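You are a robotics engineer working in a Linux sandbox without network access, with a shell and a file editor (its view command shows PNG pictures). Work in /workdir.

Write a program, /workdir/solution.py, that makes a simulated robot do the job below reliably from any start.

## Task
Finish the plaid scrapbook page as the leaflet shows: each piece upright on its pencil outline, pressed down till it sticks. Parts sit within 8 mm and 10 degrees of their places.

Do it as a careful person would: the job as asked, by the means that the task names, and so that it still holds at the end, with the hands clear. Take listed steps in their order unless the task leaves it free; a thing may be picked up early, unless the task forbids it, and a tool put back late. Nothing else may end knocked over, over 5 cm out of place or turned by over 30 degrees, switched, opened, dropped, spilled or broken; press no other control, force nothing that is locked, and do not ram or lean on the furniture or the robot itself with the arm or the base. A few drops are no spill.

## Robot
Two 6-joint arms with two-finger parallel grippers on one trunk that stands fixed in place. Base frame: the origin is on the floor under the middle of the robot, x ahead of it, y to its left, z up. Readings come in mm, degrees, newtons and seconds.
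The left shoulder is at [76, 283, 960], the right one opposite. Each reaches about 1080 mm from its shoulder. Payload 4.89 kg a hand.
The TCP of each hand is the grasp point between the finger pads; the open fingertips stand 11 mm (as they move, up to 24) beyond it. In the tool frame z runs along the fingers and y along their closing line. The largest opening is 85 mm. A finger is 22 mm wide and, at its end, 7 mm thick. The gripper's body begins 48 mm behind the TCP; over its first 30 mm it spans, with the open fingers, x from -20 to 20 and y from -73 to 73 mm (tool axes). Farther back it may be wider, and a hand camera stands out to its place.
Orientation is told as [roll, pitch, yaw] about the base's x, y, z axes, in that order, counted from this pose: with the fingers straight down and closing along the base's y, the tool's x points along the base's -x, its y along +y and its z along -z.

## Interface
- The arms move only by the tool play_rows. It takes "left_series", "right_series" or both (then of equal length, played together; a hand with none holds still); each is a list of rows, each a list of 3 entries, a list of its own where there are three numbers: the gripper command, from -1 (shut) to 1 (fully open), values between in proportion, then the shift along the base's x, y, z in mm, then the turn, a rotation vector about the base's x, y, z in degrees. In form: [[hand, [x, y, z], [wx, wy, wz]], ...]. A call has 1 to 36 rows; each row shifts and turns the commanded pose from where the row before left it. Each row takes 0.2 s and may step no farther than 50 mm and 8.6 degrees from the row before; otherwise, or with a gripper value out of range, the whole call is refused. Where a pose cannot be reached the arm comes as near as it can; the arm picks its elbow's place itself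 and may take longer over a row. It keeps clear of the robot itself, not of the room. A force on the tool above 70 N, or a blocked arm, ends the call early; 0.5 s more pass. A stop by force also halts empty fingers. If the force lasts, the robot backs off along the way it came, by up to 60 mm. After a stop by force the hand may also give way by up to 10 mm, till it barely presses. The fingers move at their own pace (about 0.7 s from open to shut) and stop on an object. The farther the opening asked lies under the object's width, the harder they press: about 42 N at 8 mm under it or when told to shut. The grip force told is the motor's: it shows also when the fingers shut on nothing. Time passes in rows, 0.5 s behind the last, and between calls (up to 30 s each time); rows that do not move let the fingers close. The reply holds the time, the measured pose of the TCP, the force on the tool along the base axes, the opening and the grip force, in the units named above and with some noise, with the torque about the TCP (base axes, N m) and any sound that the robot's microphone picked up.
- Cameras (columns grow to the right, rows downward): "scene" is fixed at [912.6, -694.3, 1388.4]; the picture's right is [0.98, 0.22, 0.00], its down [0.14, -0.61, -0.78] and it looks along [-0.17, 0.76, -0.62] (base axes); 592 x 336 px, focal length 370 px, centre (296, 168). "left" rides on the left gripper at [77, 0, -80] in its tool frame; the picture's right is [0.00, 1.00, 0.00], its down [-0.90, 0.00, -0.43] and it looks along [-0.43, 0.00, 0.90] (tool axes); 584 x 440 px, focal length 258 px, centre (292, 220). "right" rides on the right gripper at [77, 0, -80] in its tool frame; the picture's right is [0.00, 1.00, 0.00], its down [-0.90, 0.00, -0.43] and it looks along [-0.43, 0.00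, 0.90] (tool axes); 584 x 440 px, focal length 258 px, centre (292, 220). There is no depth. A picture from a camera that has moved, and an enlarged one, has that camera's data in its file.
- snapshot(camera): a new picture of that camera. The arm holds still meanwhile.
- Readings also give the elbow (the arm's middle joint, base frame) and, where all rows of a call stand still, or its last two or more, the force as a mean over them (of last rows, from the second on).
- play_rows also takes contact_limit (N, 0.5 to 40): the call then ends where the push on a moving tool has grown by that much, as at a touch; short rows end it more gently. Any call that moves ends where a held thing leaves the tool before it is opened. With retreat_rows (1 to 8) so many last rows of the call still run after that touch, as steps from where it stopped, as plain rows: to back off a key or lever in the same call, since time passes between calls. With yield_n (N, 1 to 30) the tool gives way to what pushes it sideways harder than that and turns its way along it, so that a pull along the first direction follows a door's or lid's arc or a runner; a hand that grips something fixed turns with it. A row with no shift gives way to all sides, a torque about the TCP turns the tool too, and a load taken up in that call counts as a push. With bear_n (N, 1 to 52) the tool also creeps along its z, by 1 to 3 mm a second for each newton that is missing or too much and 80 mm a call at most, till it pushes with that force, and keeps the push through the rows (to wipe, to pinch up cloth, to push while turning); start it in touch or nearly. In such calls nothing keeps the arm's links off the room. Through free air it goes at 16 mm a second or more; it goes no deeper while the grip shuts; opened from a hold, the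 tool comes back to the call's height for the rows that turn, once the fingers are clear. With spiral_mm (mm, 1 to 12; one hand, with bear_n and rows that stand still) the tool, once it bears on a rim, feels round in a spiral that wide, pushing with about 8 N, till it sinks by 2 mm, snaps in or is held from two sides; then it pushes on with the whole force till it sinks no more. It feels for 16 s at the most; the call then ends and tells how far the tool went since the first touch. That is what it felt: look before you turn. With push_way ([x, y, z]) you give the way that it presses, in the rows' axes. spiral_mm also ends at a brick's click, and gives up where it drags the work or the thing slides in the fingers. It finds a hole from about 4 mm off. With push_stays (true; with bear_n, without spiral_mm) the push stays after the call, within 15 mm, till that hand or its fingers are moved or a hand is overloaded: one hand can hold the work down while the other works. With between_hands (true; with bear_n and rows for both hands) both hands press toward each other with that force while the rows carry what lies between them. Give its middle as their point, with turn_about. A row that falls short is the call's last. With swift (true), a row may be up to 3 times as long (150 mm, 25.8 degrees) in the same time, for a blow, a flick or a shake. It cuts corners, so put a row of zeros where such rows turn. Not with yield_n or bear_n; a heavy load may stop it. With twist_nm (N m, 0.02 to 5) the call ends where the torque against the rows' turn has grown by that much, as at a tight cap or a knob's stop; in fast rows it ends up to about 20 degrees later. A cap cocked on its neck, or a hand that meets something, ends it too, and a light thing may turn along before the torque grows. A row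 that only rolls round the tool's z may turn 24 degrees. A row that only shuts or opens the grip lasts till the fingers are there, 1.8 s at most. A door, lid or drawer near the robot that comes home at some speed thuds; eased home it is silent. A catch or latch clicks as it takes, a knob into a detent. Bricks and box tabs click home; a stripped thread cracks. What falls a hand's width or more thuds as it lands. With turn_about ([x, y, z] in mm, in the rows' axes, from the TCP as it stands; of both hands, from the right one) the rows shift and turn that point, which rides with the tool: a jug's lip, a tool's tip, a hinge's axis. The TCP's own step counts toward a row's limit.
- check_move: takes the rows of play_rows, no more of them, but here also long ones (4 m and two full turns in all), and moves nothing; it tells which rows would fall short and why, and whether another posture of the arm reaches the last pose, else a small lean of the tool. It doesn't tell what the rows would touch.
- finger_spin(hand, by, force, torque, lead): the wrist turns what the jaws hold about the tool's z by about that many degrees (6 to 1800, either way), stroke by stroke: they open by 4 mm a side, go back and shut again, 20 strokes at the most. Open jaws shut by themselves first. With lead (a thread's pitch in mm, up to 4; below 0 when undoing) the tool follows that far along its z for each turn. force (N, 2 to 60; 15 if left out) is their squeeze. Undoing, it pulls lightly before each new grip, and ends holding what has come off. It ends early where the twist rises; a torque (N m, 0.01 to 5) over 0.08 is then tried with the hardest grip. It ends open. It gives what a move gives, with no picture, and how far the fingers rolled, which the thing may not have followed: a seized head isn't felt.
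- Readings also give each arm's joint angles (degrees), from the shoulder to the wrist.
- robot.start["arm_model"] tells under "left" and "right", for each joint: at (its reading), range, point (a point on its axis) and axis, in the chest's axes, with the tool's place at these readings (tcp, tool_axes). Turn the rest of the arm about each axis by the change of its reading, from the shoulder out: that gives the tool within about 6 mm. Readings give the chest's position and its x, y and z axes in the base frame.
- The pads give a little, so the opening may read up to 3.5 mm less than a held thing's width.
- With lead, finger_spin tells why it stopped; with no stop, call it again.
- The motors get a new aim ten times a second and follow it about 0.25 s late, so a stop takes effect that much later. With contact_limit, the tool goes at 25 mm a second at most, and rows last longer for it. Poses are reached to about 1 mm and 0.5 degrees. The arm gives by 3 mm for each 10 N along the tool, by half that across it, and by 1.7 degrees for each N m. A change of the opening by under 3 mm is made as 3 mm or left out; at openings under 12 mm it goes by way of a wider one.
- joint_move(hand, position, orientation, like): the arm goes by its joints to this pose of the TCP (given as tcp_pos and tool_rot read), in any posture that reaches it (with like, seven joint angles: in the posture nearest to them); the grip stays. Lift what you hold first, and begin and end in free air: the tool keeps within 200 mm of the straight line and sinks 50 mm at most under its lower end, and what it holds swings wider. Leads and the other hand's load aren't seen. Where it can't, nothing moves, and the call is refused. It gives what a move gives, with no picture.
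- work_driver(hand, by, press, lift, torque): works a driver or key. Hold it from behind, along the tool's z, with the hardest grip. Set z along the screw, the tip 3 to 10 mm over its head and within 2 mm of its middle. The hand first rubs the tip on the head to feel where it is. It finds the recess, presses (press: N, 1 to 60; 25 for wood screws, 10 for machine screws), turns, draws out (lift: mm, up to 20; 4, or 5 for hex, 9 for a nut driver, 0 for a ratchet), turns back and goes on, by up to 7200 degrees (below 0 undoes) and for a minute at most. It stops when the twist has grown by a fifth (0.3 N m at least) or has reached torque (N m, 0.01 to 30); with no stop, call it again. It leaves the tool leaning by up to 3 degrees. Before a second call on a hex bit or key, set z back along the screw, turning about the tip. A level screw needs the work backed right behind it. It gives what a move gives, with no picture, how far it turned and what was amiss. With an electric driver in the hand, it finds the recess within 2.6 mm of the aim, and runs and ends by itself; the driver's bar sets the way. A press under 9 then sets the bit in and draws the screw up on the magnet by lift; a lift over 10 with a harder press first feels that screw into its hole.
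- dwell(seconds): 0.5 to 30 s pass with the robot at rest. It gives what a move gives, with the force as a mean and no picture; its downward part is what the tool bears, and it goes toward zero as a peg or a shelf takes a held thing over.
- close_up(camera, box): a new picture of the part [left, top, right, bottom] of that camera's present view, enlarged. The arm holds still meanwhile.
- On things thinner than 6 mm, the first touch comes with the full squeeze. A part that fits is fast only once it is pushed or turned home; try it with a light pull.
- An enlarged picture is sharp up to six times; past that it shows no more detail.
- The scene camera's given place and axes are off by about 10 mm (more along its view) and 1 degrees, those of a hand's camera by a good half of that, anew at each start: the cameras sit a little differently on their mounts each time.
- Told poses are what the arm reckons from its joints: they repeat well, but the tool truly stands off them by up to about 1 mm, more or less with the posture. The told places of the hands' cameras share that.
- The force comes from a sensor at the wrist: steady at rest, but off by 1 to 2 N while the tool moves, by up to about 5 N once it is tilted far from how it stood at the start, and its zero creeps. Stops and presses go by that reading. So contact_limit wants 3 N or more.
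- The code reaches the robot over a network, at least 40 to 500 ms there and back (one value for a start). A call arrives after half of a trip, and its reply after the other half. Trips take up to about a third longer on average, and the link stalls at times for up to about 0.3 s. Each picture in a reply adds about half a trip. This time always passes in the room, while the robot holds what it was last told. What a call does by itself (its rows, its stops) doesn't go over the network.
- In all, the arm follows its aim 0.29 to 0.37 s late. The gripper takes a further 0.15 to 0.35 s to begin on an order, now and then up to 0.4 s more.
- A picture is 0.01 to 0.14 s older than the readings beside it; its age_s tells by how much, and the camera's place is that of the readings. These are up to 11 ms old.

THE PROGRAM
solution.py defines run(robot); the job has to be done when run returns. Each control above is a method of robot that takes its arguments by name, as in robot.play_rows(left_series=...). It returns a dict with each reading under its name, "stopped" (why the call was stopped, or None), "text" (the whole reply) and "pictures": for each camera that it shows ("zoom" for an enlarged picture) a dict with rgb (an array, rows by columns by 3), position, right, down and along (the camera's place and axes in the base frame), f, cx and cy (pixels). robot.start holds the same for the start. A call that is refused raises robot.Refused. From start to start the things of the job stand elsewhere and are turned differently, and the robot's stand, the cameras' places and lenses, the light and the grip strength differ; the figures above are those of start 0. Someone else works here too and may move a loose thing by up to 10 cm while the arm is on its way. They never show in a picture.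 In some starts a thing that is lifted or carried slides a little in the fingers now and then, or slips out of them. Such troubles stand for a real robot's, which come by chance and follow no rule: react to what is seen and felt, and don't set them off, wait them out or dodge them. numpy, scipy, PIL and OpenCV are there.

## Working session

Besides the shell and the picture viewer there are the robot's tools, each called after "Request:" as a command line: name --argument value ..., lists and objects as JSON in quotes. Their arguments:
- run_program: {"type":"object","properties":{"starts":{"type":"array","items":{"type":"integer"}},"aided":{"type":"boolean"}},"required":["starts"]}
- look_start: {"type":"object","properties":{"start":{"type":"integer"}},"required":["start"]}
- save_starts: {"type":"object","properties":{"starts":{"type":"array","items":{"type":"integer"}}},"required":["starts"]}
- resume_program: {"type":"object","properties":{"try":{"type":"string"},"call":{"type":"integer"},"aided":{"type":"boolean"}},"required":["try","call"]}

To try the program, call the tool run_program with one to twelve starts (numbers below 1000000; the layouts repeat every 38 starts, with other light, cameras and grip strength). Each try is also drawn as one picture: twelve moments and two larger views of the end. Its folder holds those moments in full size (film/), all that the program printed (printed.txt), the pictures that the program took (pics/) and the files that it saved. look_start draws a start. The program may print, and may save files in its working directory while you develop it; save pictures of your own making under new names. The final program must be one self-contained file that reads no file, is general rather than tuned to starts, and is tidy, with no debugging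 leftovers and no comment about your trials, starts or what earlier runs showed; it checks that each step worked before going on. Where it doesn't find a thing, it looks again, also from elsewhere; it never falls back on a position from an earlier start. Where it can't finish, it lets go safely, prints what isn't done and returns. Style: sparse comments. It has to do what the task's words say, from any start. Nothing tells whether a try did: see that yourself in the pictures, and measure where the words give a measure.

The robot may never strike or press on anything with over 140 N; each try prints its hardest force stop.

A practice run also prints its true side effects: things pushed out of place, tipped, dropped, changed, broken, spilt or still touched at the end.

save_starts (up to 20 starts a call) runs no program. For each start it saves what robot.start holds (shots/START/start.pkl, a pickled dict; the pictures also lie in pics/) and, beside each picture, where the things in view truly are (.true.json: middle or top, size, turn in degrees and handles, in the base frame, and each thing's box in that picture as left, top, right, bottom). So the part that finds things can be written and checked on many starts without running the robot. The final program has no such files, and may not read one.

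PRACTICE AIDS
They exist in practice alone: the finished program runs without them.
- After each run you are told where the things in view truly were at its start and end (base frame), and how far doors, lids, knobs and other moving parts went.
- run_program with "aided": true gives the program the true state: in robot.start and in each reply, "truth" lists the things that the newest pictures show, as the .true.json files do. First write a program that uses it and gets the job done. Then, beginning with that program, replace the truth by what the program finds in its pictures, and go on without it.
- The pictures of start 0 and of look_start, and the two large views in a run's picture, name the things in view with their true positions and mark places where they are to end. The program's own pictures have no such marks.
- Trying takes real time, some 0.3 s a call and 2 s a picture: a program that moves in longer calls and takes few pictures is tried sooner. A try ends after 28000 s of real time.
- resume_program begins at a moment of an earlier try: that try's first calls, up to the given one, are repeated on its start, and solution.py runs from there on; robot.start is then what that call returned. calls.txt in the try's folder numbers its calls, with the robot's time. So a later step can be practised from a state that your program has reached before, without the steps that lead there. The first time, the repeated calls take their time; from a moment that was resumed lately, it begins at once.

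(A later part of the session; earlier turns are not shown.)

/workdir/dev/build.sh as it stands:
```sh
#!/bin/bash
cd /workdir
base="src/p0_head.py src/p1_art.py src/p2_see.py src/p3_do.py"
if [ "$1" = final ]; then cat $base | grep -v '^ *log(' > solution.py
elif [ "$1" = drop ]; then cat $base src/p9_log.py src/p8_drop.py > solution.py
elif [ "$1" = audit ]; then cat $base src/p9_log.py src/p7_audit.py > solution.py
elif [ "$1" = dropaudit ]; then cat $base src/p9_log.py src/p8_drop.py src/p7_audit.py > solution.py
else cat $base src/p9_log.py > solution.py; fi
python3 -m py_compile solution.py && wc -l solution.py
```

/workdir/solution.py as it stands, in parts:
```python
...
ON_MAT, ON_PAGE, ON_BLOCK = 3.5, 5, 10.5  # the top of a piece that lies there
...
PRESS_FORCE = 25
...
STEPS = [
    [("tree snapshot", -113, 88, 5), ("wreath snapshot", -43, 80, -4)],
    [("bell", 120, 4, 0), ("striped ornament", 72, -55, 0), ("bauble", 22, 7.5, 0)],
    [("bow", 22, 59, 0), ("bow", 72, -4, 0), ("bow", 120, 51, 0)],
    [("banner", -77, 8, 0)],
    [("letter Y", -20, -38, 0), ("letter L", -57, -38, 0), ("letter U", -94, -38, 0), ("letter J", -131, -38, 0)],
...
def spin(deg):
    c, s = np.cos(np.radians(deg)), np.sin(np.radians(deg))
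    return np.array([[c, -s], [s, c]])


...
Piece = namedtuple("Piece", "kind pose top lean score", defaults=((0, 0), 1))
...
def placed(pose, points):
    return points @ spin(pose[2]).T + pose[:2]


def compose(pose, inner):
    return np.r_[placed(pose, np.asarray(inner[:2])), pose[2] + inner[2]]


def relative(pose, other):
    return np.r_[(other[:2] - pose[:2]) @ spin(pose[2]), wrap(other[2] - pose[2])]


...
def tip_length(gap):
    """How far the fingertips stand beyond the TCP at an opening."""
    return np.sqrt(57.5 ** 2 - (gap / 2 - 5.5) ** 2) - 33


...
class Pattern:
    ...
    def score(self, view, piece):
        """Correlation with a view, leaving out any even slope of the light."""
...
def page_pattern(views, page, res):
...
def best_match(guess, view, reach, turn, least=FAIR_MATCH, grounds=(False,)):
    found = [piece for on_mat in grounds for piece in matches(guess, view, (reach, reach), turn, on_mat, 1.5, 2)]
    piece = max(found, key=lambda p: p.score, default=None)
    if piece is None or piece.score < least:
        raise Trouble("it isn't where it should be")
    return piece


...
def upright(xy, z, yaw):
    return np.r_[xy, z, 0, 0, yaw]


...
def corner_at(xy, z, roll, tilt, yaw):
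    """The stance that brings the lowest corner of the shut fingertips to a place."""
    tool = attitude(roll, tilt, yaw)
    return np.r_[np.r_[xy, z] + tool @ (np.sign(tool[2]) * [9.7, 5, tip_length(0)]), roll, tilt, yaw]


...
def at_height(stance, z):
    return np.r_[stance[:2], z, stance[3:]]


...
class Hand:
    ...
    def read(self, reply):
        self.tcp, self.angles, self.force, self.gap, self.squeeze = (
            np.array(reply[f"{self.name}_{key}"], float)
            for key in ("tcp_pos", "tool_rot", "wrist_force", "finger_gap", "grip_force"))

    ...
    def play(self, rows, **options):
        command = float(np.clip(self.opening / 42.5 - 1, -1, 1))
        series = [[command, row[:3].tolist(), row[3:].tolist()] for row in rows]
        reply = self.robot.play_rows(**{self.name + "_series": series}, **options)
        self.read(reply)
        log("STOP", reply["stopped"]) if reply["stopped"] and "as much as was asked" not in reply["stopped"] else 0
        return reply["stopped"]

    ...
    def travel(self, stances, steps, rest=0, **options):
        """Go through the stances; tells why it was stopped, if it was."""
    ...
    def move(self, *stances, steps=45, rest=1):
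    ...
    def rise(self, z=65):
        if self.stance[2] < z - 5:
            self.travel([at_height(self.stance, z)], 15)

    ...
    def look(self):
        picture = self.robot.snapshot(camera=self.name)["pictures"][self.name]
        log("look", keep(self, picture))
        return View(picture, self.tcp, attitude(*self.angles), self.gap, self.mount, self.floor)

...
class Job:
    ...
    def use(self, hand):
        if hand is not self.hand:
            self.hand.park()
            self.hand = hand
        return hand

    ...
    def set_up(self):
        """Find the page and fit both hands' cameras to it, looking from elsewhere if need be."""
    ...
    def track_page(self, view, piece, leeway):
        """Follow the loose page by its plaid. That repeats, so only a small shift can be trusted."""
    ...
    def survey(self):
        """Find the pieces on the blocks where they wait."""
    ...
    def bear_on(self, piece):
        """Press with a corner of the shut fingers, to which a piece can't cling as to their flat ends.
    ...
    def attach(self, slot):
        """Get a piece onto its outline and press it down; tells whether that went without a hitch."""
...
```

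Request:
run_program --starts '[600,601,602,603,604,605,606,607,608,609,610,611]'

```text
start 600: the program ran to its end; ended at 845 s after 387 calls; force stops 0; side effects: none; picture: runs/070_start600/film.png
truly, at the start (base frame, mm): chipboard bauble middle [566.0, 290.0, 755.0], turned -45.0 degrees; striped ornament middle [492.0, 216.0, 755.0], turned -45.0 degrees; chipboard bell middle [417.0, 141.0, 755.0], turned -45.0 degrees; chipboard bow middle [611.0, 237.0, 755.0], turned -45.0 degrees; chipboard bow middle [541.0, 166.0, 755.0], turned -45.0 degrees; chipboard bow middle [470.0, 95.0, 755.0], turned -45.0 degrees; matted snapshot middle [474.0, 339.0, 755.0], turned -45.0 degrees; matted snapshot middle [371.0, 237.0, 755.0], turned -45.0 degrees; title banner middle [972.0, -110.0, 755.0], turned -45.0 degrees; letter j tile middle [933.0, -198.0, 755.0], turned -45.0 degrees; letter u tile middle [841.0, -106.0, 755.0], turned -45.0 degrees; letter l tile middle [979.0, -244.0, 755.0], turned -45.0 degrees; letter y tile middle [887.0, -152.0, 755.0], turned -45.0 degrees; date tag middle [788.0, -202.0, 755.0], turned -45.0 degrees; snowflake disc middle [856.0, -269.0, 755.0], turned -45.0 degrees; snowflake disc middle [904.0, -317.0, 755.0], turned -45.0 degrees
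truly, at the end (base frame, mm): chipboard bauble middle [728.0, 4.0, 750.0], turned -45.0 degrees; striped ornament middle [720.0, -77.0, 751.0], turned -44.0 degrees; chipboard bell middle [794.0, -68.0, 750.0], turned -43.0 degrees; chipboard bow middle [763.0, 40.0, 750.0], turned -44.0 degrees; chipboard bow middle [755.0, -39.0, 750.0], turned -45.0 degrees; chipboard bow middle [827.0, -33.0, 750.0], turned -44.0 degrees; matted snapshot middle [686.0, 154.0, 750.0], turned -39.0 degrees; matted snapshot middle [731.0, 99.0, 750.0], turned -48.0 degrees; title banner middle [657.0, 70.0, 750.0], turned -44.0 degrees; letter j tile middle [585.0, 76.0, 750.0], turned -46.0 degrees; letter u tile middle [612.0, 51.0, 750.0], turned -44.0 degrees; letter l tile middle [638.0, 25.0, 750.0], turned -44.0 degrees; letter y tile middle [665.0, 0.0, 750.0], turned -45.0 degrees; date tag middle [569.0, -2.0, 750.0], turned -41.0 degrees; snowflake disc middle [633.0, -79.0, 750.0], turned -44.0 degrees; snowflake disc middle [710.0, -152.0, 750.0], turned -44.0 degrees
AUDIT ['bauble:LOOSE page 1.3 slid [-0.   1.7 -0.4]', 'banner:LOOSE page 2.7 slid [ 2.8 -0.2  0.2]']
All pieces are pressed down on their outlines.

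start 601: the program ran to its end; ended at 863 s after 432 calls; force stops 0; side effects: none; picture: runs/070_start601/film.png
truly, at the start (base frame, mm): chipboard bauble middle [601.0, 254.0, 755.0], turned -45.0 degrees; striped ornament middle [527.0, 180.0, 755.0], turned -45.0 degrees; chipboard bell middle [453.0, 106.0, 755.0], turned -45.0 degrees; chipboard bow middle [647.0, 201.0, 755.0], turned -45.0 degrees; chipboard bow middle [576.0, 131.0, 755.0], turned -45.0 degrees; chipboard bow middle [505.0, 60.0, 755.0], turned -45.0 degrees; matted snapshot middle [509.0, 304.0, 755.0], turned -45.0 degrees; matted snapshot middle [407.0, 202.0, 755.0], turned -45.0 degrees; title banner middle [1008.0, -145.0, 755.0], turned -45.0 degrees; letter j tile middle [969.0, -233.0, 755.0], turned -45.0 degrees; letter u tile middle [877.0, -141.0, 755.0], turned -45.0 degrees; letter l tile middle [1015.0, -279.0, 755.0], turned -45.0 degrees; letter y tile middle [923.0, -187.0, 755.0], turned -45.0 degrees; date tag middle [824.0, -237.0, 755.0], turned -45.0 degrees; snowflake disc middle [891.0, -304.0, 755.0], turned -45.0 degrees; snowflake disc middle [939.0, -352.0, 755.0], turned -45.0 degrees
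truly, at the end (base frame, mm): chipboard bauble middle [757.0, -35.0, 750.0], turned -46.0 degrees; striped ornament middle [747.0, -115.0, 750.0], turned -45.0 degrees; chipboard bell middle [822.0, -107.0, 750.0], turned -45.0 degrees; chipboard bow middle [793.0, 1.0, 750.0], turned -46.0 degrees; chipboard bow middle [784.0, -77.0, 750.0], turned -46.0 degrees; chipboard bow middle [856.0, -73.0, 751.0], turned -45.0 degrees; matted snapshot middle [719.0, 117.0, 750.0], turned -41.0 degrees; matted snapshot middle [763.0, 62.0, 750.0], turned -49.0 degrees; title banner middle [687.0, 36.0, 750.0], turned -46.0 degrees; letter j tile middle [616.0, 43.0, 750.0], turned -46.0 degrees; letter u tile middle [642.0, 15.0, 750.0], turned -45.0 degrees; letter l tile middle [668.0, -11.0, 750.0], turned -45.0 degrees; letter y tile middle [694.0, -37.0, 750.0], turned -44.0 degrees; date tag middle [599.0, -37.0, 750.0], turned -42.0 degrees; snowflake disc middle [662.0, -114.0, 751.0], turned -46.0 degrees; snowflake disc middle [737.0, -190.0, 750.0], turned -46.0 degrees
letter U: it slipped out of the fingers
disc: it slipped out of the fingers
AUDIT all stuck
All pieces are pressed down on their outlines.

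start 602: the program ran to its end; ended at 856 s after 388 calls; force stops 0; side effects: none; picture: runs/070_start602/film.png
truly, at the start (base frame, mm): chipboard bauble middle [601.0, 184.0, 755.0], turned -45.0 degrees; striped ornament middle [527.0, 109.0, 755.0], turned -45.0 degrees; chipboard bell middle [453.0, 35.0, 755.0], turned -45.0 degrees; chipboard bow middle [647.0, 131.0, 755.0], turned -45.0 degrees; chipboard bow middle [576.0, 60.0, 755.0], turned -45.0 degrees; chipboard bow middle [505.0, -11.0, 755.0], turned -45.0 degrees; matted snapshot middle [509.0, 233.0, 755.0], turned -45.0 degrees; matted snapshot middle [407.0, 131.0, 755.0], turned -45.0 degrees; title banner middle [1008.0, -216.0, 755.0], turned -45.0 degrees; letter j tile middle [969.0, -304.0, 755.0], turned -45.0 degrees; letter u tile middle [877.0, -212.0, 755.0], turned -45.0 degrees; letter l tile middle [1015.0, -350.0, 755.0], turned -45.0 degrees; letter y tile middle [923.0, -258.0, 755.0], turned -45.0 degrees; date tag middle [824.0, -308.0, 755.0], turned -45.0 degrees; snowflake disc middle [891.0, -375.0, 755.0], turned -45.0 degrees; snowflake disc middle [939.0, -423.0, 755.0], turned -45.0 degrees
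truly, at the end (base frame, mm): chipboard bauble middle [756.0, -103.0, 750.0], turned -45.0 degrees; striped ornament middle [748.0, -183.0, 750.0], turned -45.0 degrees; chipboard bell middle [823.0, -174.0, 750.0], turned -45.0 degrees; chipboard bow middle [792.0, -65.0, 750.0], turned -45.0 degrees; chipboard bow middle [785.0, -144.0, 750.0], turned -44.0 degrees; chipboard bow middle [856.0, -140.0, 750.0], turned -45.0 degrees; matted snapshot middle [717.0, 50.0, 750.0], turned -40.0 degrees; matted snapshot middle [760.0, -6.0, 750.0], turned -49.0 degrees; title banner middle [686.0, -33.0, 750.0], turned -45.0 degrees; letter j tile middle [615.0, -27.0, 750.0], turned -45.0 degrees; letter u tile middle [642.0, -54.0, 750.0], turned -44.0 degrees; letter l tile middle [671.0, -75.0, 750.0], turned -45.0 degrees; letter y tile middle [695.0, -106.0, 750.0], turned -43.0 degrees; date tag middle [599.0, -106.0, 750.0], turned -41.0 degrees; snowflake disc middle [663.0, -182.0, 750.0], turned -45.0 degrees; snowflake disc middle [738.0, -257.0, 750.0], turned -45.0 degrees
AUDIT ['letter L:LOOSE page 0.1 slid [-0.1  4.7 -0. ]']
All pieces are pressed down on their outlines.

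start 603: the program ran to its end; ended at 831 s after 387 calls; force stops 0; side effects: none; picture: runs/070_start603/film.png
truly, at the start (base frame, mm): chipboard bauble middle [566.0, 290.0, 755.0], turned -45.0 degrees; striped ornament middle [492.0, 216.0, 755.0], turned -45.0 degrees; chipboard bell middle [417.0, 141.0, 755.0], turned -45.0 degrees; chipboard bow middle [611.0, 237.0, 755.0], turned -45.0 degrees; chipboard bow middle [541.0, 166.0, 755.0], turned -45.0 degrees; chipboard bow middle [470.0, 95.0, 755.0], turned -45.0 degrees; matted snapshot middle [474.0, 339.0, 755.0], turned -45.0 degrees; matted snapshot middle [371.0, 237.0, 755.0], turned -45.0 degrees; title banner middle [972.0, -110.0, 755.0], turned -45.0 degrees; letter j tile middle [933.0, -198.0, 755.0], turned -45.0 degrees; letter u tile middle [841.0, -106.0, 755.0], turned -45.0 degrees; letter l tile middle [979.0, -244.0, 755.0], turned -45.0 degrees; letter y tile middle [887.0, -152.0, 755.0], turned -45.0 degrees; date tag middle [788.0, -202.0, 755.0], turned -45.0 degrees; snowflake disc middle [856.0, -269.0, 755.0], turned -45.0 degrees; snowflake disc middle [904.0, -317.0, 755.0], turned -45.0 degrees
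truly, at the end (base frame, mm): chipboard bauble middle [725.0, 5.0, 750.0], turned -43.0 degrees; striped ornament middle [719.0, -76.0, 750.0], turned -43.0 degrees; chipboard bell middle [795.0, -64.0, 750.0], turned -43.0 degrees; chipboard bow middle [761.0, 43.0, 750.0], turned -44.0 degrees; chipboard bow middle [755.0, -36.0, 750.0], turned -44.0 degrees; chipboard bow middle [827.0, -30.0, 750.0], turned -43.0 degrees; matted snapshot middle [682.0, 156.0, 750.0], turned -38.0 degrees; matted snapshot middle [728.0, 103.0, 750.0], turned -47.0 degrees; title banner middle [654.0, 72.0, 750.0], turned -43.0 degrees; letter j tile middle [583.0, 77.0, 750.0], turned -44.0 degrees; letter u tile middle [610.0, 51.0, 750.0], turned -43.0 degrees; letter l tile middle [637.0, 26.0, 750.0], turned -43.0 degrees; letter y tile middle [663.0, 1.0, 750.0], turned -42.0 degrees; date tag middle [568.0, -3.0, 750.0], turned -40.0 degrees; snowflake disc middle [634.0, -77.0, 750.0], turned -43.0 degrees; snowflake disc middle [712.0, -149.0, 751.0], turned -43.0 degrees
AUDIT all stuck
All pieces are pressed down on their outlines.

start 604: the program ran to its end; ended at 880 s after 384 calls; force stops 0; side effects: none; picture: runs/070_start604/film.png
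truly, at the start (base frame, mm): chipboard bauble middle [566.0, 219.0, 755.0], turned -45.0 degrees; striped ornament middle [492.0, 145.0, 755.0], turned -45.0 degrees; chipboard bell middle [417.0, 71.0, 755.0], turned -45.0 degrees; chipboard bow middle [611.0, 166.0, 755.0], turned -45.0 degrees; chipboard bow middle [541.0, 95.0, 755.0], turned -45.0 degrees; chipboard bow middle [470.0, 25.0, 755.0], turned -45.0 degrees; matted snapshot middle [474.0, 269.0, 755.0], turned -45.0 degrees; matted snapshot middle [371.0, 166.0, 755.0], turned -45.0 degrees; title banner middle [972.0, -180.0, 755.0], turned -45.0 degrees; letter j tile middle [933.0, -269.0, 755.0], turned -45.0 degrees; letter u tile middle [841.0, -177.0, 755.0], turned -45.0 degrees; letter l tile middle [979.0, -315.0, 755.0], turned -45.0 degrees; letter y tile middle [887.0, -223.0, 755.0], turned -45.0 degrees; date tag middle [788.0, -272.0, 755.0], turned -45.0 degrees; snowflake disc middle [856.0, -339.0, 755.0], turned -45.0 degrees; snowflake disc middle [904.0, -388.0, 755.0], turned -45.0 degrees
truly, at the end (base frame, mm): chipboard bauble middle [723.0, -67.0, 750.0], turned -44.0 degrees; striped ornament middle [715.0, -146.0, 750.0], turned -44.0 degrees; chipboard bell middle [791.0, -137.0, 750.0], turned -44.0 degrees; chipboard bow middle [759.0, -30.0, 750.0], turned -44.0 degrees; chipboard bow middle [751.0, -109.0, 750.0], turned -45.0 degrees; chipboard bow middle [822.0, -104.0, 750.0], turned -44.0 degrees; matted snapshot middle [682.0, 84.0, 750.0], turned -39.0 degrees; matted snapshot middle [727.0, 30.0, 750.0], turned -48.0 degrees; title banner middle [652.0, 2.0, 750.0], turned -44.0 degrees; letter j tile middle [581.0, 8.0, 750.0], turned -44.0 degrees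; letter u tile middle [608.0, -18.0, 750.0], turned -44.0 degrees; letter l tile middle [634.0, -44.0, 750.0], turned -45.0 degrees; letter y tile middle [662.0, -69.0, 750.0], turned -44.0 degrees; date tag middle [565.0, -72.0, 750.0], turned -41.0 degrees; snowflake disc middle [630.0, -146.0, 750.0], turned -44.0 degrees; snowflake disc middle [706.0, -221.0, 751.0], turned -44.0 degrees
AUDIT all stuck
All pieces are pressed down on their outlines.

start 605: the program ran to its end; ended at 892 s after 387 calls; force stops 0; side effects: none; picture: runs/070_start605/film.png
truly, at the start (base frame, mm): chipboard bauble middle [566.0, 219.0, 755.0], turned -45.0 degrees; striped ornament middle [492.0, 145.0, 755.0], turned -45.0 degrees; chipboard bell middle [417.0, 71.0, 755.0], turned -45.0 degrees; chipboard bow middle [611.0, 166.0, 755.0], turned -45.0 degrees; chipboard bow middle [541.0, 95.0, 755.0], turned -45.0 degrees; chipboard bow middle [470.0, 25.0, 755.0], turned -45.0 degrees; matted snapshot middle [474.0, 269.0, 755.0], turned -45.0 degrees; matted snapshot middle [371.0, 166.0, 755.0], turned -45.0 degrees; title banner middle [972.0, -180.0, 755.0], turned -45.0 degrees; letter j tile middle [933.0, -269.0, 755.0], turned -45.0 degrees; letter u tile middle [841.0, -177.0, 755.0], turned -45.0 degrees; letter l tile middle [979.0, -315.0, 755.0], turned -45.0 degrees; letter y tile middle [887.0, -223.0, 755.0], turned -45.0 degrees; date tag middle [788.0, -272.0, 755.0], turned -45.0 degrees; snowflake disc middle [856.0, -339.0, 755.0], turned -45.0 degrees; snowflake disc middle [904.0, -388.0, 755.0], turned -45.0 degrees
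truly, at the end (base frame, mm): chipboard bauble middle [729.0, -70.0, 750.0], turned -44.0 degrees; striped ornament middle [720.0, -149.0, 751.0], turned -45.0 degrees; chipboard bell middle [795.0, -140.0, 751.0], turned -44.0 degrees; chipboard bow middle [764.0, -33.0, 750.0], turned -45.0 degrees; chipboard bow middle [757.0, -112.0, 750.0], turned -45.0 degrees; chipboard bow middle [829.0, -107.0, 750.0], turned -45.0 degrees; matted snapshot middle [689.0, 82.0, 750.0], turned -39.0 degrees; matted snapshot middle [733.0, 27.0, 751.0], turned -49.0 degrees; title banner middle [659.0, 1.0, 750.0], turned -44.0 degrees; letter j tile middle [588.0, 5.0, 750.0], turned -45.0 degrees; letter u tile middle [615.0, -20.0, 750.0], turned -45.0 degrees; letter l tile middle [640.0, -47.0, 750.0], turned -45.0 degrees; letter y tile middle [667.0, -73.0, 750.0], turned -45.0 degrees; date tag middle [571.0, -73.0, 750.0], turned -41.0 degrees; snowflake disc middle [637.0, -150.0, 750.0], turned -45.0 degrees; snowflake disc middle [711.0, -223.0, 751.0], turned -45.0 degrees
AUDIT ['bow:untouched page 0.6 slid [ 0.1  0.  -0.1]']
All pieces are pressed down on their outlines.

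start 606: the program ran to its end; ended at 911 s after 389 calls; force stops 0; side effects: none; picture: runs/070_start606/film.png
truly, at the start (base frame, mm): chipboard bauble middle [601.0, 325.0, 755.0], turned -45.0 degrees; striped ornament middle [527.0, 251.0, 755.0], turned -45.0 degrees; chipboard bell middle [453.0, 177.0, 755.0], turned -45.0 degrees; chipboard bow middle [647.0, 272.0, 755.0], turned -45.0 degrees; chipboard bow middle [576.0, 201.0, 755.0], turned -45.0 degrees; chipboard bow middle [505.0, 131.0, 755.0], turned -45.0 degrees; matted snapshot middle [509.0, 375.0, 755.0], turned -45.0 degrees; matted snapshot middle [407.0, 272.0, 755.0], turned -45.0 degrees; title banner middle [1008.0, -74.0, 755.0], turned -45.0 degrees; letter j tile middle [969.0, -163.0, 755.0], turned -45.0 degrees; letter u tile middle [877.0, -71.0, 755.0], turned -45.0 degrees; letter l tile middle [1015.0, -209.0, 755.0], turned -45.0 degrees; letter y tile middle [923.0, -117.0, 755.0], turned -45.0 degrees; date tag middle [824.0, -166.0, 755.0], turned -45.0 degrees; snowflake disc middle [891.0, -233.0, 755.0], turned -45.0 degrees; snowflake disc middle [939.0, -281.0, 755.0], turned -45.0 degrees
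truly, at the end (base frame, mm): chipboard bauble middle [760.0, 40.0, 751.0], turned -44.0 degrees; striped ornament middle [753.0, -40.0, 750.0], turned -44.0 degrees; chipboard bell middle [828.0, -31.0, 750.0], turned -43.0 degrees; chipboard bow middle [795.0, 77.0, 751.0], turned -44.0 degrees; chipboard bow middle [789.0, -2.0, 750.0], turned -43.0 degrees; chipboard bow middle [860.0, 3.0, 750.0], turned -44.0 degrees; matted snapshot middle [717.0, 190.0, 750.0], turned -39.0 degrees; matted snapshot middle [762.0, 137.0, 750.0], turned -47.0 degrees; title banner middle [688.0, 107.0, 750.0], turned -43.0 degrees; letter j tile middle [618.0, 112.0, 750.0], turned -44.0 degrees; letter u tile middle [645.0, 86.0, 750.0], turned -43.0 degrees; letter l tile middle [670.0, 60.0, 750.0], turned -43.0 degrees; letter y tile middle [697.0, 35.0, 750.0], turned -43.0 degrees; date tag middle [602.0, 33.0, 750.0], turned -40.0 degrees; snowflake disc middle [668.0, -41.0, 750.0], turned -44.0 degrees; snowflake disc middle [744.0, -115.0, 750.0], turned -44.0 degrees
AUDIT all stuck
All pieces are pressed down on their outlines.

start 607: the program ran to its end; ended at 877 s after 417 calls; force stops 0; side effects: none; picture: runs/070_start607/film.png
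truly, at the start (base frame, mm): chipboard bauble middle [566.0, 360.0, 755.0], turned -45.0 degrees; striped ornament middle [492.0, 286.0, 755.0], turned -45.0 degrees; chipboard bell middle [417.0, 212.0, 755.0], turned -45.0 degrees; chipboard bow middle [611.0, 307.0, 755.0], turned -45.0 degrees; chipboard bow middle [541.0, 237.0, 755.0], turned -45.0 degrees; chipboard bow middle [470.0, 166.0, 755.0], turned -45.0 degrees; matted snapshot middle [474.0, 410.0, 755.0], turned -45.0 degrees; matted snapshot middle [371.0, 308.0, 755.0], turned -45.0 degrees; title banner middle [972.0, -39.0, 755.0], turned -45.0 degrees; letter j tile middle [933.0, -127.0, 755.0], turned -45.0 degrees; letter u tile middle [841.0, -35.0, 755.0], turned -45.0 degrees; letter l tile middle [979.0, -173.0, 755.0], turned -45.0 degrees; letter y tile middle [887.0, -81.0, 755.0], turned -45.0 degrees; date tag middle [788.0, -131.0, 755.0], turned -45.0 degrees; snowflake disc middle [856.0, -198.0, 755.0], turned -45.0 degrees; snowflake disc middle [904.0, -246.0, 755.0], turned -45.0 degrees
truly, at the end (base frame, mm): chipboard bauble middle [724.0, 71.0, 750.0], turned -44.0 degrees; striped ornament middle [717.0, -9.0, 750.0], turned -44.0 degrees; chipboard bell middle [792.0, 0.0, 751.0], turned -44.0 degrees; chipboard bow middle [760.0, 108.0, 750.0], turned -44.0 degrees; chipboard bow middle [752.0, 27.0, 750.0], turned -44.0 degrees; chipboard bow middle [825.0, 34.0, 750.0], turned -44.0 degrees; matted snapshot middle [684.0, 222.0, 750.0], turned -39.0 degrees; matted snapshot middle [728.0, 167.0, 750.0], turned -48.0 degrees; title banner middle [653.0, 138.0, 750.0], turned -44.0 degrees; letter j tile middle [582.0, 144.0, 750.0], turned -44.0 degrees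; letter u tile middle [609.0, 118.0, 750.0], turned -44.0 degrees; letter l tile middle [636.0, 92.0, 750.0], turned -44.0 degrees; letter y tile middle [663.0, 67.0, 750.0], turned -44.0 degrees; date tag middle [567.0, 64.0, 750.0], turned -41.0 degrees; snowflake disc middle [633.0, -11.0, 750.0], turned -44.0 degrees; snowflake disc middle [709.0, -85.0, 751.0], turned -44.0 degrees
bow: it slipped out of the fingers
AUDIT all stuck
All pieces are pressed down on their outlines.

start 608: the program ran to its end; ended at 937 s after 418 calls; force stops 0; side effects: none; picture: runs/070_start608/film.png
truly, at the start (base frame, mm): chipboard bauble middle [601.0, 325.0, 755.0], turned -45.0 degrees; striped ornament middle [527.0, 251.0, 755.0], turned -45.0 degrees; chipboard bell middle [453.0, 177.0, 755.0], turned -45.0 degrees; chipboard bow middle [647.0, 272.0, 755.0], turned -45.0 degrees; chipboard bow middle [576.0, 201.0, 755.0], turned -45.0 degrees; chipboard bow middle [505.0, 131.0, 755.0], turned -45.0 degrees; matted snapshot middle [509.0, 375.0, 755.0], turned -45.0 degrees; matted snapshot middle [407.0, 272.0, 755.0], turned -45.0 degrees; title banner middle [1008.0, -74.0, 755.0], turned -45.0 degrees; letter j tile middle [969.0, -163.0, 755.0], turned -45.0 degrees; letter u tile middle [877.0, -71.0, 755.0], turned -45.0 degrees; letter l tile middle [1015.0, -209.0, 755.0], turned -45.0 degrees; letter y tile middle [923.0, -117.0, 755.0], turned -45.0 degrees; date tag middle [824.0, -166.0, 755.0], turned -45.0 degrees; snowflake disc middle [891.0, -233.0, 755.0], turned -45.0 degrees; snowflake disc middle [939.0, -281.0, 755.0], turned -45.0 degrees
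truly, at the end (base frame, mm): chipboard bauble middle [762.0, 39.0, 750.0], turned -44.0 degrees; striped ornament middle [753.0, -41.0, 750.0], turned -44.0 degrees; chipboard bell middle [829.0, -32.0, 750.0], turned -44.0 degrees; chipboard bow middle [797.0, 76.0, 750.0], turned -45.0 degrees; chipboard bow middle [790.0, -4.0, 750.0], turned -45.0 degrees; chipboard bow middle [862.0, 2.0, 750.0], turned -44.0 degrees; matted snapshot middle [720.0, 190.0, 750.0], turned -39.0 degrees; matted snapshot middle [765.0, 135.0, 750.0], turned -48.0 degrees; title banner middle [692.0, 105.0, 750.0], turned -44.0 degrees; letter j tile middle [619.0, 112.0, 750.0], turned -44.0 degrees; letter u tile middle [646.0, 86.0, 750.0], turned -44.0 degrees; letter l tile middle [673.0, 60.0, 750.0], turned -44.0 degrees; letter y tile middle [700.0, 34.0, 750.0], turned -44.0 degrees; date tag middle [604.0, 33.0, 750.0], turned -41.0 degrees; snowflake disc middle [669.0, -43.0, 750.0], turned -44.0 degrees; snowflake disc middle [746.0, -116.0, 750.0], turned -45.0 degrees
tag: it slipped out of the fingers
AUDIT ['banner:LOOSE page 2.2 slid [1.3 0.  0.1]']
All pieces are pressed down on their outlines.

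start 609: the program ran to its end; ended at 917 s after 387 calls; force stops 0; side effects: none; picture: runs/070_start609/film.png
truly, at the start (base frame, mm): chipboard bauble middle [566.0, 290.0, 755.0], turned -45.0 degrees; striped ornament middle [492.0, 216.0, 755.0], turned -45.0 degrees; chipboard bell middle [417.0, 141.0, 755.0], turned -45.0 degrees; chipboard bow middle [611.0, 237.0, 755.0], turned -45.0 degrees; chipboard bow middle [541.0, 166.0, 755.0], turned -45.0 degrees; chipboard bow middle [470.0, 95.0, 755.0], turned -45.0 degrees; matted snapshot middle [474.0, 339.0, 755.0], turned -45.0 degrees; matted snapshot middle [371.0, 237.0, 755.0], turned -45.0 degrees; title banner middle [972.0, -110.0, 755.0], turned -45.0 degrees; letter j tile middle [933.0, -198.0, 755.0], turned -45.0 degrees; letter u tile middle [841.0, -106.0, 755.0], turned -45.0 degrees; letter l tile middle [979.0, -244.0, 755.0], turned -45.0 degrees; letter y tile middle [887.0, -152.0, 755.0], turned -45.0 degrees; date tag middle [788.0, -202.0, 755.0], turned -45.0 degrees; snowflake disc middle [856.0, -269.0, 755.0], turned -45.0 degrees; snowflake disc middle [904.0, -317.0, 755.0], turned -45.0 degrees
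truly, at the end (base frame, mm): chipboard bauble middle [720.0, 6.0, 750.0], turned -45.0 degrees; striped ornament middle [712.0, -73.0, 750.0], turned -45.0 degrees; chipboard bell middle [786.0, -66.0, 750.0], turned -45.0 degrees; chipboard bow middle [756.0, 43.0, 750.0], turned -45.0 degrees; chipboard bow middle [748.0, -37.0, 750.0], turned -45.0 degrees; chipboard bow middle [820.0, -32.0, 750.0], turned -45.0 degrees; matted snapshot middle [681.0, 159.0, 750.0], turned -40.0 degrees; matted snapshot middle [725.0, 103.0, 750.0], turned -49.0 degrees; title banner middle [652.0, 75.0, 750.0], turned -45.0 degrees; letter j tile middle [580.0, 81.0, 751.0], turned -45.0 degrees; letter u tile middle [606.0, 55.0, 750.0], turned -45.0 degrees; letter l tile middle [632.0, 30.0, 750.0], turned -45.0 degrees; letter y tile middle [659.0, 4.0, 751.0], turned -44.0 degrees; date tag middle [563.0, 3.0, 750.0], turned -42.0 degrees; snowflake disc middle [627.0, -73.0, 751.0], turned -45.0 degrees; snowflake disc middle [702.0, -148.0, 750.0], turned -45.0 degrees
AUDIT ['banner:LOOSE page 3.0 slid [ 1.6  0.4 -0. ]']
All pieces are pressed down on their outlines.

start 610: the program ran to its end; ended at 791 s after 385 calls; force stops 0; side effects: none; picture: runs/070_start610/film.png
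truly, at the start (base frame, mm): chipboard bauble middle [566.0, 360.0, 755.0], turned -45.0 degrees; striped ornament middle [492.0, 286.0, 755.0], turned -45.0 degrees; chipboard bell middle [417.0, 212.0, 755.0], turned -45.0 degrees; chipboard bow middle [611.0, 307.0, 755.0], turned -45.0 degrees; chipboard bow middle [541.0, 237.0, 755.0], turned -45.0 degrees; chipboard bow middle [470.0, 166.0, 755.0], turned -45.0 degrees; matted snapshot middle [474.0, 410.0, 755.0], turned -45.0 degrees; matted snapshot middle [371.0, 308.0, 755.0], turned -45.0 degrees; title banner middle [972.0, -39.0, 755.0], turned -45.0 degrees; letter j tile middle [933.0, -127.0, 755.0], turned -45.0 degrees; letter u tile middle [841.0, -35.0, 755.0], turned -45.0 degrees; letter l tile middle [979.0, -173.0, 755.0], turned -45.0 degrees; letter y tile middle [887.0, -81.0, 755.0], turned -45.0 degrees; date tag middle [788.0, -131.0, 755.0], turned -45.0 degrees; snowflake disc middle [856.0, -198.0, 755.0], turned -45.0 degrees; snowflake disc middle [904.0, -246.0, 755.0], turned -45.0 degrees
truly, at the end (base frame, mm): chipboard bauble middle [722.0, 76.0, 750.0], turned -44.0 degrees; striped ornament middle [714.0, -5.0, 750.0], turned -44.0 degrees; chipboard bell middle [789.0, 5.0, 750.0], turned -44.0 degrees; chipboard bow middle [757.0, 112.0, 750.0], turned -44.0 degrees; chipboard bow middle [750.0, 32.0, 750.0], turned -44.0 degrees; chipboard bow middle [822.0, 37.0, 750.0], turned -44.0 degrees; matted snapshot middle [680.0, 226.0, 750.0], turned -39.0 degrees; matted snapshot middle [725.0, 172.0, 750.0], turned -48.0 degrees; title banner middle [651.0, 143.0, 750.0], turned -44.0 degrees; letter j tile middle [580.0, 149.0, 750.0], turned -44.0 degrees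; letter u tile middle [606.0, 123.0, 750.0], turned -45.0 degrees; letter l tile middle [633.0, 97.0, 750.0], turned -44.0 degrees; letter y tile middle [660.0, 71.0, 750.0], turned -44.0 degrees; date tag middle [563.0, 70.0, 750.0], turned -41.0 degrees; snowflake disc middle [629.0, -5.0, 750.0], turned -44.0 degrees; snowflake disc middle [705.0, -80.0, 750.0], turned -44.0 degrees
AUDIT all stuck
All pieces are pressed down on their outlines.

start 611: the program ran to its end; ended at 844 s after 387 calls; force stops 0; side effects: none; picture: runs/070_start611/film.png
truly, at the start (base frame, mm): chipboard bauble middle [566.0, 290.0, 755.0], turned -45.0 degrees; striped ornament middle [492.0, 216.0, 755.0], turned -45.0 degrees; chipboard bell middle [417.0, 141.0, 755.0], turned -45.0 degrees; chipboard bow middle [611.0, 237.0, 755.0], turned -45.0 degrees; chipboard bow middle [541.0, 166.0, 755.0], turned -45.0 degrees; chipboard bow middle [470.0, 95.0, 755.0], turned -45.0 degrees; matted snapshot middle [474.0, 339.0, 755.0], turned -45.0 degrees; matted snapshot middle [371.0, 237.0, 755.0], turned -45.0 degrees; title banner middle [972.0, -110.0, 755.0], turned -45.0 degrees; letter j tile middle [933.0, -198.0, 755.0], turned -45.0 degrees; letter u tile middle [841.0, -106.0, 755.0], turned -45.0 degrees; letter l tile middle [979.0, -244.0, 755.0], turned -45.0 degrees; letter y tile middle [887.0, -152.0, 755.0], turned -45.0 degrees; date tag middle [788.0, -202.0, 755.0], turned -45.0 degrees; snowflake disc middle [856.0, -269.0, 755.0], turned -45.0 degrees; snowflake disc middle [904.0, -317.0, 755.0], turned -45.0 degrees
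truly, at the end (base frame, mm): chipboard bauble middle [722.0, 3.0, 750.0], turned -45.0 degrees; striped ornament middle [714.0, -77.0, 750.0], turned -46.0 degrees; chipboard bell middle [789.0, -69.0, 750.0], turned -45.0 degrees; chipboard bow middle [757.0, 41.0, 750.0], turned -44.0 degrees; chipboard bow middle [750.0, -39.0, 750.0], turned -45.0 degrees; chipboard bow middle [822.0, -36.0, 750.0], turned -45.0 degrees; matted snapshot middle [683.0, 155.0, 750.0], turned -40.0 degrees; matted snapshot middle [727.0, 100.0, 750.0], turned -49.0 degrees; title banner middle [652.0, 72.0, 750.0], turned -45.0 degrees; letter j tile middle [582.0, 78.0, 750.0], turned -45.0 degrees; letter u tile middle [608.0, 52.0, 750.0], turned -45.0 degrees; letter l tile middle [633.0, 26.0, 750.0], turned -45.0 degrees; letter y tile middle [660.0, 1.0, 750.0], turned -45.0 degrees; date tag middle [564.0, -1.0, 750.0], turned -42.0 degrees; snowflake disc middle [628.0, -77.0, 750.0], turned -46.0 degrees; snowflake disc middle [703.0, -152.0, 750.0], turned -45.0 degrees
AUDIT all stuck
All pieces are pressed down on their outlines.
```

```bash
cd /workdir; grep -n -A11 "^# letter L" runs/070_start602/log.txt | cut -c1-150; grep -n -B5 "audit letter L" runs/070_start602/log.txt; grep "audit" runs/070_start602/log.txt; grep -h "audit banner" runs/070_*/log.txt;  grep -h "stayed" runs/070_*/log.txt | python3 -c "
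import sys,re,collections,numpy as np
d=collections.defaultdict(list)
for l in sys.stdin:
    m=re.match(r'# stayed (.*) ([\d.]+) \[(.*)\]',l); d[m[1]].append([float(m[2])]+[float(x) for x in m[3].split()])
for k,v in d.items():
    v=np.array(v); print(k,len(v),v[:,0].min(),np.hypot(v[:,1],v[:,2]).max().round(1),abs(v[:,3]).max())
"
```

```text
146:# letter L right (0, 0, 90, 38.0, 0, 25, 4.0, 0) 54.0 seen 0.96 [398.6  20.8   0.3] [ 0.6  0.3 -0.1]
147-# grip 38.2 21.8 low 0.05 [-0.1 -0.3  0.9] 0
148-# look 55
149-# page 0.97 [-0.4  0.3  0.1]
150-# held 0.95 [-0.3  0.3  0.2]
151-# down 1.63 [ 0.4 -0.2  1.1] False
152-# look 56
153-# page 0.98 [ 0.3 -0.5 -0.1]
154-# lying 0.97 [-0.4  0.3 -0. ]
155-# press [ 0.1  0.  24.4] 3.92 [ -9.3   6.6 134.5] 280.83
156-# look 57
157-# page 0.98 [-0.1  0.2  0. ]
320-# look 103
321-# page 0.96 [ 0.1 -0.2 -0. ]
322-# look 104
323-# page 0.96 [-0. -0.  0.]
324-# page 0.96 [ 0.1 -4.7  0.1]
325:# audit letter L page 0.08 slid [-0.1  4.7 -0. ]
# audit tree snapshot page 2.97 slid [-0.  -0.2  0.1]
# audit wreath snapshot page 2.38 slid [ 0.1 -0.2  0. ]
# audit bell page 2.92 slid [-0.1  0.2  0.2]
# audit striped ornament page 1.92 slid [-0.1  0.1 -0.3]
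# audit bauble page 3.99 slid [-0.2  0.1 -0.6]
# audit bow page 2.0 slid [-0.   0.1 -0.1]
# audit bow page 6.84 slid [ 0.  -0.2 -0. ]
# audit bow page 3.07 slid [-0.1 -0.1  0.3]
# audit banner page 3.32 slid [0. 0. 0.]
# audit letter Y page 3.23 slid [-0.   0.1  0.1]
# audit letter L page 0.08 slid [-0.1  4.7 -0. ]
# audit letter U page 3.91 slid [ 0.   0.1 -0.2]
# audit letter J page 3.59 slid [-0.1  0.2 -0.4]
# audit tag page 2.12 slid [0.1 0.1 0.2]
# audit disc page 2.61 slid [-0.  -0.  -0.2]
# audit disc page 3.21 slid [ 0.1 -0.   0.2]
# audit banner page 2.71 slid [ 2.8 -0.2  0.2]
# audit banner page 4.36 slid [-0.   0.   0.1]
# audit banner page 3.32 slid [0. 0. 0.]
# audit banner page 3.83 slid [-0.   0.   0.1]
# audit banner page 4.48 slid [ 0.5 -0.1  0.1]
# audit banner page 5.61 slid [ 0.3 -0.1 -0. ]
# audit banner page 3.67 slid [ 0.   0.  -0.1]
# audit banner page 4.72 slid [-0.1 -0.   0.4]
# audit banner page 2.23 slid [1.3 0.  0.1]
# audit banner page 2.95 slid [ 1.6  0.4 -0. ]
# audit banner page 4.16 slid [-0.1  0.1  0.1]
# audit banner page 3.56 slid [ 0.  -0.  -0.1]
tree snapshot 12 0.81 0.2 0.2
wreath snapshot 12 0.84 0.2 0.3
bell 12 0.92 0.2 0.6
striped ornament 12 0.94 0.4 0.3
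bauble 12 0.95 0.2 0.5
bow 36 0.91 0.3 0.5
banner 12 0.8 0.3 0.2
letter L 12 0.92 0.4 0.3
letter Y 12 0.89 0.4 0.4
letter U 12 0.9 0.4 0.5
letter J 12 0.94 0.4 0.6
tag 12 0.81 0.4 0.2
disc 24 0.9 0.5 0.3
```

```bash
cd /workdir; dev/build.sh final; cp solution.py dev/sol_v9.py; cat > dev/e24.py <<'EOF'


def run(robot):
    np.set_printoptions(suppress=True, precision=1, linewidth=220)
    job = Job(robot)
    job.set_up()
    job.survey()
    slot = STEPS[5][2]
    job.attach(slot)
    hand, other = job.use(job.right), job.left
    yaw = job.page[2] + 90
    where = np.array(slot[1:], float)

    def see(tag):
        nonlocal where
        hand.opening = 0
        hand.rise(60)
        hand.move(upright(compose(job.page, where)[:2], 120, yaw), rest=2)
        view = hand.look()
        piece = best_match(Piece(slot[0], compose(job.page, where), ON_PAGE), view, 14, 30)
        old = job.page.copy()
        job.track_page(view, piece, 8)
        new = relative(job.page, piece.pose)
        print(tag, "page", relative(old, job.page), "slid", new - where)
        where = new

    def hold():
        other.opening = 0
        above = upright(placed(job.page, np.array([-120, 60])), 90, 0)
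        other.move(above, at_height(above, tip_length(0) + 2), steps=(45, 10))
        other.play(np.zeros((6, 6)), bear_n=30, push_stays=True)

    def mean():
        hand.read(robot.dwell(seconds=.6))
        return hand.force

    def nudge(side, far, steps):
        pose = np.r_[compose(job.page, where)[:2], job.page[2]]
        start = upright(placed(pose, np.array([side * 26, 0])), tip_length(0) + 2, yaw)
        hand.move(at_height(start, 60), at_height(start, 36), start, steps=(40, 15, 5), rest=2)
        zero = mean()
        along = -side * spin(job.page[2])[:, 0]
        forces = []
        for sign in [1] * steps + [-1] * steps:
            hand.play([np.r_[along * sign * far / steps, 0, 0, 0, 0]])
            forces.append(-(mean() - zero)[:2] @ along)
        print("  push forces", np.array(forces))

    def press(roll, tilt):
        stance = corner_at(compose(job.page, where)[:2], ON_PAGE + 2, roll, tilt, yaw) if roll else upright(compose(job.page, where)[:2], tip_length(0) + 7, yaw)
        hand.move(at_height(stance, 60), stance, steps=(30, 9), rest=2)
        zero = mean()
        hand.play(np.zeros((6, 6)), bear_n=PRESS_FORCE, yield_n=1, push_way=[0, 0, -1])
        out = [(hand.tips, (mean() - zero)[2])]
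        for step in [3, 2, 1.5] + [.7] * 12 + [2, 2]:
            hand.play([np.r_[0, 0, step, 0, 0, 0]])
            force = (mean() - zero)[2]
            out.append((hand.tips, force))
        print("  rise tips ", np.array(out)[:, 0])
        print("  rise force", np.array(out)[:, 1])

    see("start")
    nudge(1, 7, 7)
    see("free page nudge")
    hold()
    see("held")
    nudge(-1, 11, 11)
    see("held page nudge")
    nudge(1, 11, 11)
    see("held page nudge 2")
    press(0, 0)
    see("flat press")
    nudge(-1, 11, 11)
    see("held page nudge 3")
    press(-9, -7)
    see("corner press")
    nudge(1, 11, 11)
    see("held page nudge 4")
    other.rise(100)
    nudge(-1, 7, 7)
    see("free page nudge")
EOF
cat dev/sol_v9.py dev/e24.py > solution.py
```

```text
1167 solution.py
```

Request:
run_program --starts '[602]'

```text
start 602: the program ran to its end; ended at 607 s after 411 calls; force stops 0; side effects: none; picture: runs/071_start602/film.png
truly, at the start (base frame, mm): chipboard bauble middle [601.0, 184.0, 755.0], turned -45.0 degrees; striped ornament middle [527.0, 109.0, 755.0], turned -45.0 degrees; chipboard bell middle [453.0, 35.0, 755.0], turned -45.0 degrees; chipboard bow middle [647.0, 131.0, 755.0], turned -45.0 degrees; chipboard bow middle [576.0, 60.0, 755.0], turned -45.0 degrees; chipboard bow middle [505.0, -11.0, 755.0], turned -45.0 degrees; matted snapshot middle [509.0, 233.0, 755.0], turned -45.0 degrees; matted snapshot middle [407.0, 131.0, 755.0], turned -45.0 degrees; title banner middle [1008.0, -216.0, 755.0], turned -45.0 degrees; letter j tile middle [969.0, -304.0, 755.0], turned -45.0 degrees; letter u tile middle [877.0, -212.0, 755.0], turned -45.0 degrees; letter l tile middle [1015.0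, -350.0, 755.0], turned -45.0 degrees; letter y tile middle [923.0, -258.0, 755.0], turned -45.0 degrees; date tag middle [824.0, -308.0, 755.0], turned -45.0 degrees; snowflake disc middle [891.0, -375.0, 755.0], turned -45.0 degrees; snowflake disc middle [939.0, -423.0, 755.0], turned -45.0 degrees
truly, at the end (base frame, mm): chipboard bauble middle [601.0, 183.0, 755.0], turned -45.0 degrees; striped ornament middle [527.0, 109.0, 755.0], turned -45.0 degrees; chipboard bell middle [453.0, 35.0, 755.0], turned -45.0 degrees; chipboard bow middle [647.0, 131.0, 755.0], turned -45.0 degrees; chipboard bow middle [576.0, 60.0, 755.0], turned -45.0 degrees; chipboard bow middle [506.0, -11.0, 755.0], turned -45.0 degrees; matted snapshot middle [509.0, 233.0, 755.0], turned -45.0 degrees; matted snapshot middle [407.0, 131.0, 755.0], turned -45.0 degrees; title banner middle [1008.0, -216.0, 755.0], turned -45.0 degrees; letter j tile middle [969.0, -304.0, 755.0], turned -45.0 degrees; letter u tile middle [877.0, -212.0, 755.0], turned -45.0 degrees; letter l tile middle [1015.0, -350.0, 755.0], turned -45.0 degrees; letter y tile middle [923.0, -258.0, 755.0], turned -45.0 degrees; date tag middle [824.0, -308.0, 755.0], turned -45.0 degrees; snowflake disc middle [720.0, -247.0, 750.0], turned -49.0 degrees; snowflake disc middle [939.0, -423.0, 755.0], turned -45.0 degrees
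start page [-0.1  0.1  0. ] slid [-0.2  0.5 -0. ]
  push forces [-0.4 -0.4  0.4  0.6  0.8  0.5  0.4 -0.1 -0.1 -0.4 -0.5 -0.5 -0.2 -0.3]
free page nudge page [-2.9  0.4 -0.6] slid [-0.   0.   0.1]
held page [ 1.   0.4 -0.1] slid [-0.1 -0.  -0. ]
  push forces [-0.1 -0.2 -0.2 -0.   0.9  2.3 -0.1  0.1  0.1 -0.2 -0.3 -0.2 -0.6 -0.6 -0.5 -0.8 -0.4 -0.1 -0.1 -0.2 -0.2 -0.3]
held page nudge page [1.9 0.3 0. ] slid [ 5.9 -0.1  0.2]
  push forces [0.4 0.7 0.6 0.6 0.1 0.1 0.  0.4 0.5 0.6 0.6 0.6 0.6 0.4 0.4 0.3 0.  0.6 0.4 0.1 0.2 0.2]
held page nudge 2 page [-0.6  0.4 -0.1] slid [-6.6 -0.1 -1.6]
  rise tips  [ 4.5  4.8  4.9  4.9  5.   4.9  4.9  5.   5.1  5.1  5.1  5.6  5.6  6.4  7.4  7.9 10.5 11.7]
  rise force [23.8 17.2 12.9 10.8  9.3  7.2  7.4  4.8  3.1  3.   1.6  0.   0.  -0.3 -0.3 -0.5 -0.4 -0.4]
flat press page [ 1.   0.  -0.2] slid [-0.  -0.  -0.1]
  push forces [ 0.6  0.6  1.2  1.6  0.6  0.5  0.6  0.6  0.1  0.1  0.2  0.4 -0.3 -0.1 -0.1  0.   0.  -0.3 -0.4  0.1 -0.4 -0.6]
held page nudge 3 page [-0.3 -0.   0.1] slid [ 7.5 -0.1 -1.1]
  rise tips  [ 4.   4.1  4.2  4.3  4.3  4.2  4.2  4.3  4.4  4.4  4.6  4.9  4.9  5.4  5.9  6.5  8.2 10.9]
  rise force [24.8 18.  15.  13.  11.   9.3  9.2  7.3  5.4  5.6  3.6  2.4  2.   0.1  0.1  0.  -0.2 -0.2]
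corner press page [ 0.2 -0.6 -0.2] slid [-0.1  0.1  0.2]
  push forces [0.8 0.7 0.8 1.7 0.9 1.  0.9 0.9 0.6 0.8 0.8 0.9 1.  1.1 0.5 0.8 0.2 0.4 0.1 0.2 0.3 0.5]
held page nudge 4 page [-0.4  0.   0.1] slid [-7.   0.1 -0.4]
  push forces [ 0.3  0.4  0.5  0.2  0.3 -0.  -0.1 -0.1  0.1  0.  -0.1 -0.2 -0.1  0. ]
free page nudge page [-0.  0. -0.] slid [ 3.  -0.1 -0.8]
```

```bash
cd /workdir; cat > dev/e25.py <<'EOF'


def run(robot):
    np.set_printoptions(suppress=True, precision=1, linewidth=200)
    job = Job(robot)
    job.set_up()
    job.survey()
    slots = [STEPS[4][1], STEPS[5][1], STEPS[1][1]]
    for slot in slots:
        job.attach(slot)
    hand = job.use(job.right)
    out = open("out.txt", "w")
    count = Counter()
    where = {slot: np.array(slot[1:], float) for slot in slots}
    half = {slots[0]: 14.5, slots[1]: 17, slots[2]: 21}
    home = job.page.copy()

    def see(slot):
        view = hand.look()
        try:
            piece = best_match(Piece(slot[0], compose(job.page, where[slot]), ON_PAGE), view, 10, 20)
        except Trouble:
            return None
        old = job.page.copy()
        job.page = old + np.r_[(piece.pose - compose(old, where[slot]))[:2], 0]
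        job.track_page(view, piece, 8)
        fits = [(hand.page_pattern.score(view, Piece("page", job.page, 0)), 0, job.page)]
        if fits[0][0] < .85:
            job.page = old.copy()
            job.track_page(view, piece, 8)
            fits.append((hand.page_pattern.score(view, Piece("page", job.page, 0)), 1, job.page))
        job.page = max(fits)[2]
        moved = np.hypot(*(compose(job.page, where[slot]) - compose(old, where[slot]))[:2])
        where[slot] = relative(job.page, piece.pose)
        return where[slot].copy(), moved, max(fits)[0]

    try:
        for i in range(150):
            slot = slots[(0, 1, 0, 2, 0)[i // 10 % 5]]
            if i % 10 == 0:
                yaw = job.page[2] + (180, 90, 0)[i // 10 % 3]
                hand.opening = 0
                hand.rise(100)
                hand.move(upright(compose(job.page, where[slot])[:2], 100, yaw))
            piece = Piece(slot[0], compose(job.page, where[slot]), ON_PAGE)
            for k in range(4):
                job.bear_on(piece)
                a = see(slot)
                if a:
                    break
                count["lifted"] += 1
                print(i, slot[0], "LIFTED", file=out, flush=True)
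            back, lean = hand.stance, hand.angles
            side = 1 if relative(home, job.page)[0] > 0 else -1
            pose = np.r_[compose(job.page, where[slot])[:2], job.page[2]]
            finger = 5.5 if (0, 1, 0)[i // 10 % 3] else 9.7
            start, end = (upright(placed(pose, np.array([side * (half[slot] + finger + d), 0])), tip_length(0) + 2, yaw) for d in (4, -3))
            hand.travel([at_height(start, 50), at_height(start, 34), start, start, end, end, start, at_height(start, 45), back], [40, 15, 5, 5, 1.2, 3, 9, 15, 40], rest=1)
            b = see(slot)
            slid = np.hypot(*(b[0] - a[0])[:2]) if b else 99
            count["nudged"] += 1
            if slid > .7:
                count["loose" if b and b[1] < .5 else "partial"] += 1
            elif b[1] < .7:
                count["untouched"] += 1
            print(i, slot[0], lean, "page", round(a[1], 1), round(a[2], 2), "nudge: page", b and round(b[1], 1), b and round(b[2], 2), "slid", round(slid, 1), file=out, flush=True)
    except Trouble as trouble:
        print(trouble)
    finally:
        print(dict(count))
EOF
cat dev/sol_v9.py dev/e25.py > solution.py
```

```text
(no output)
```

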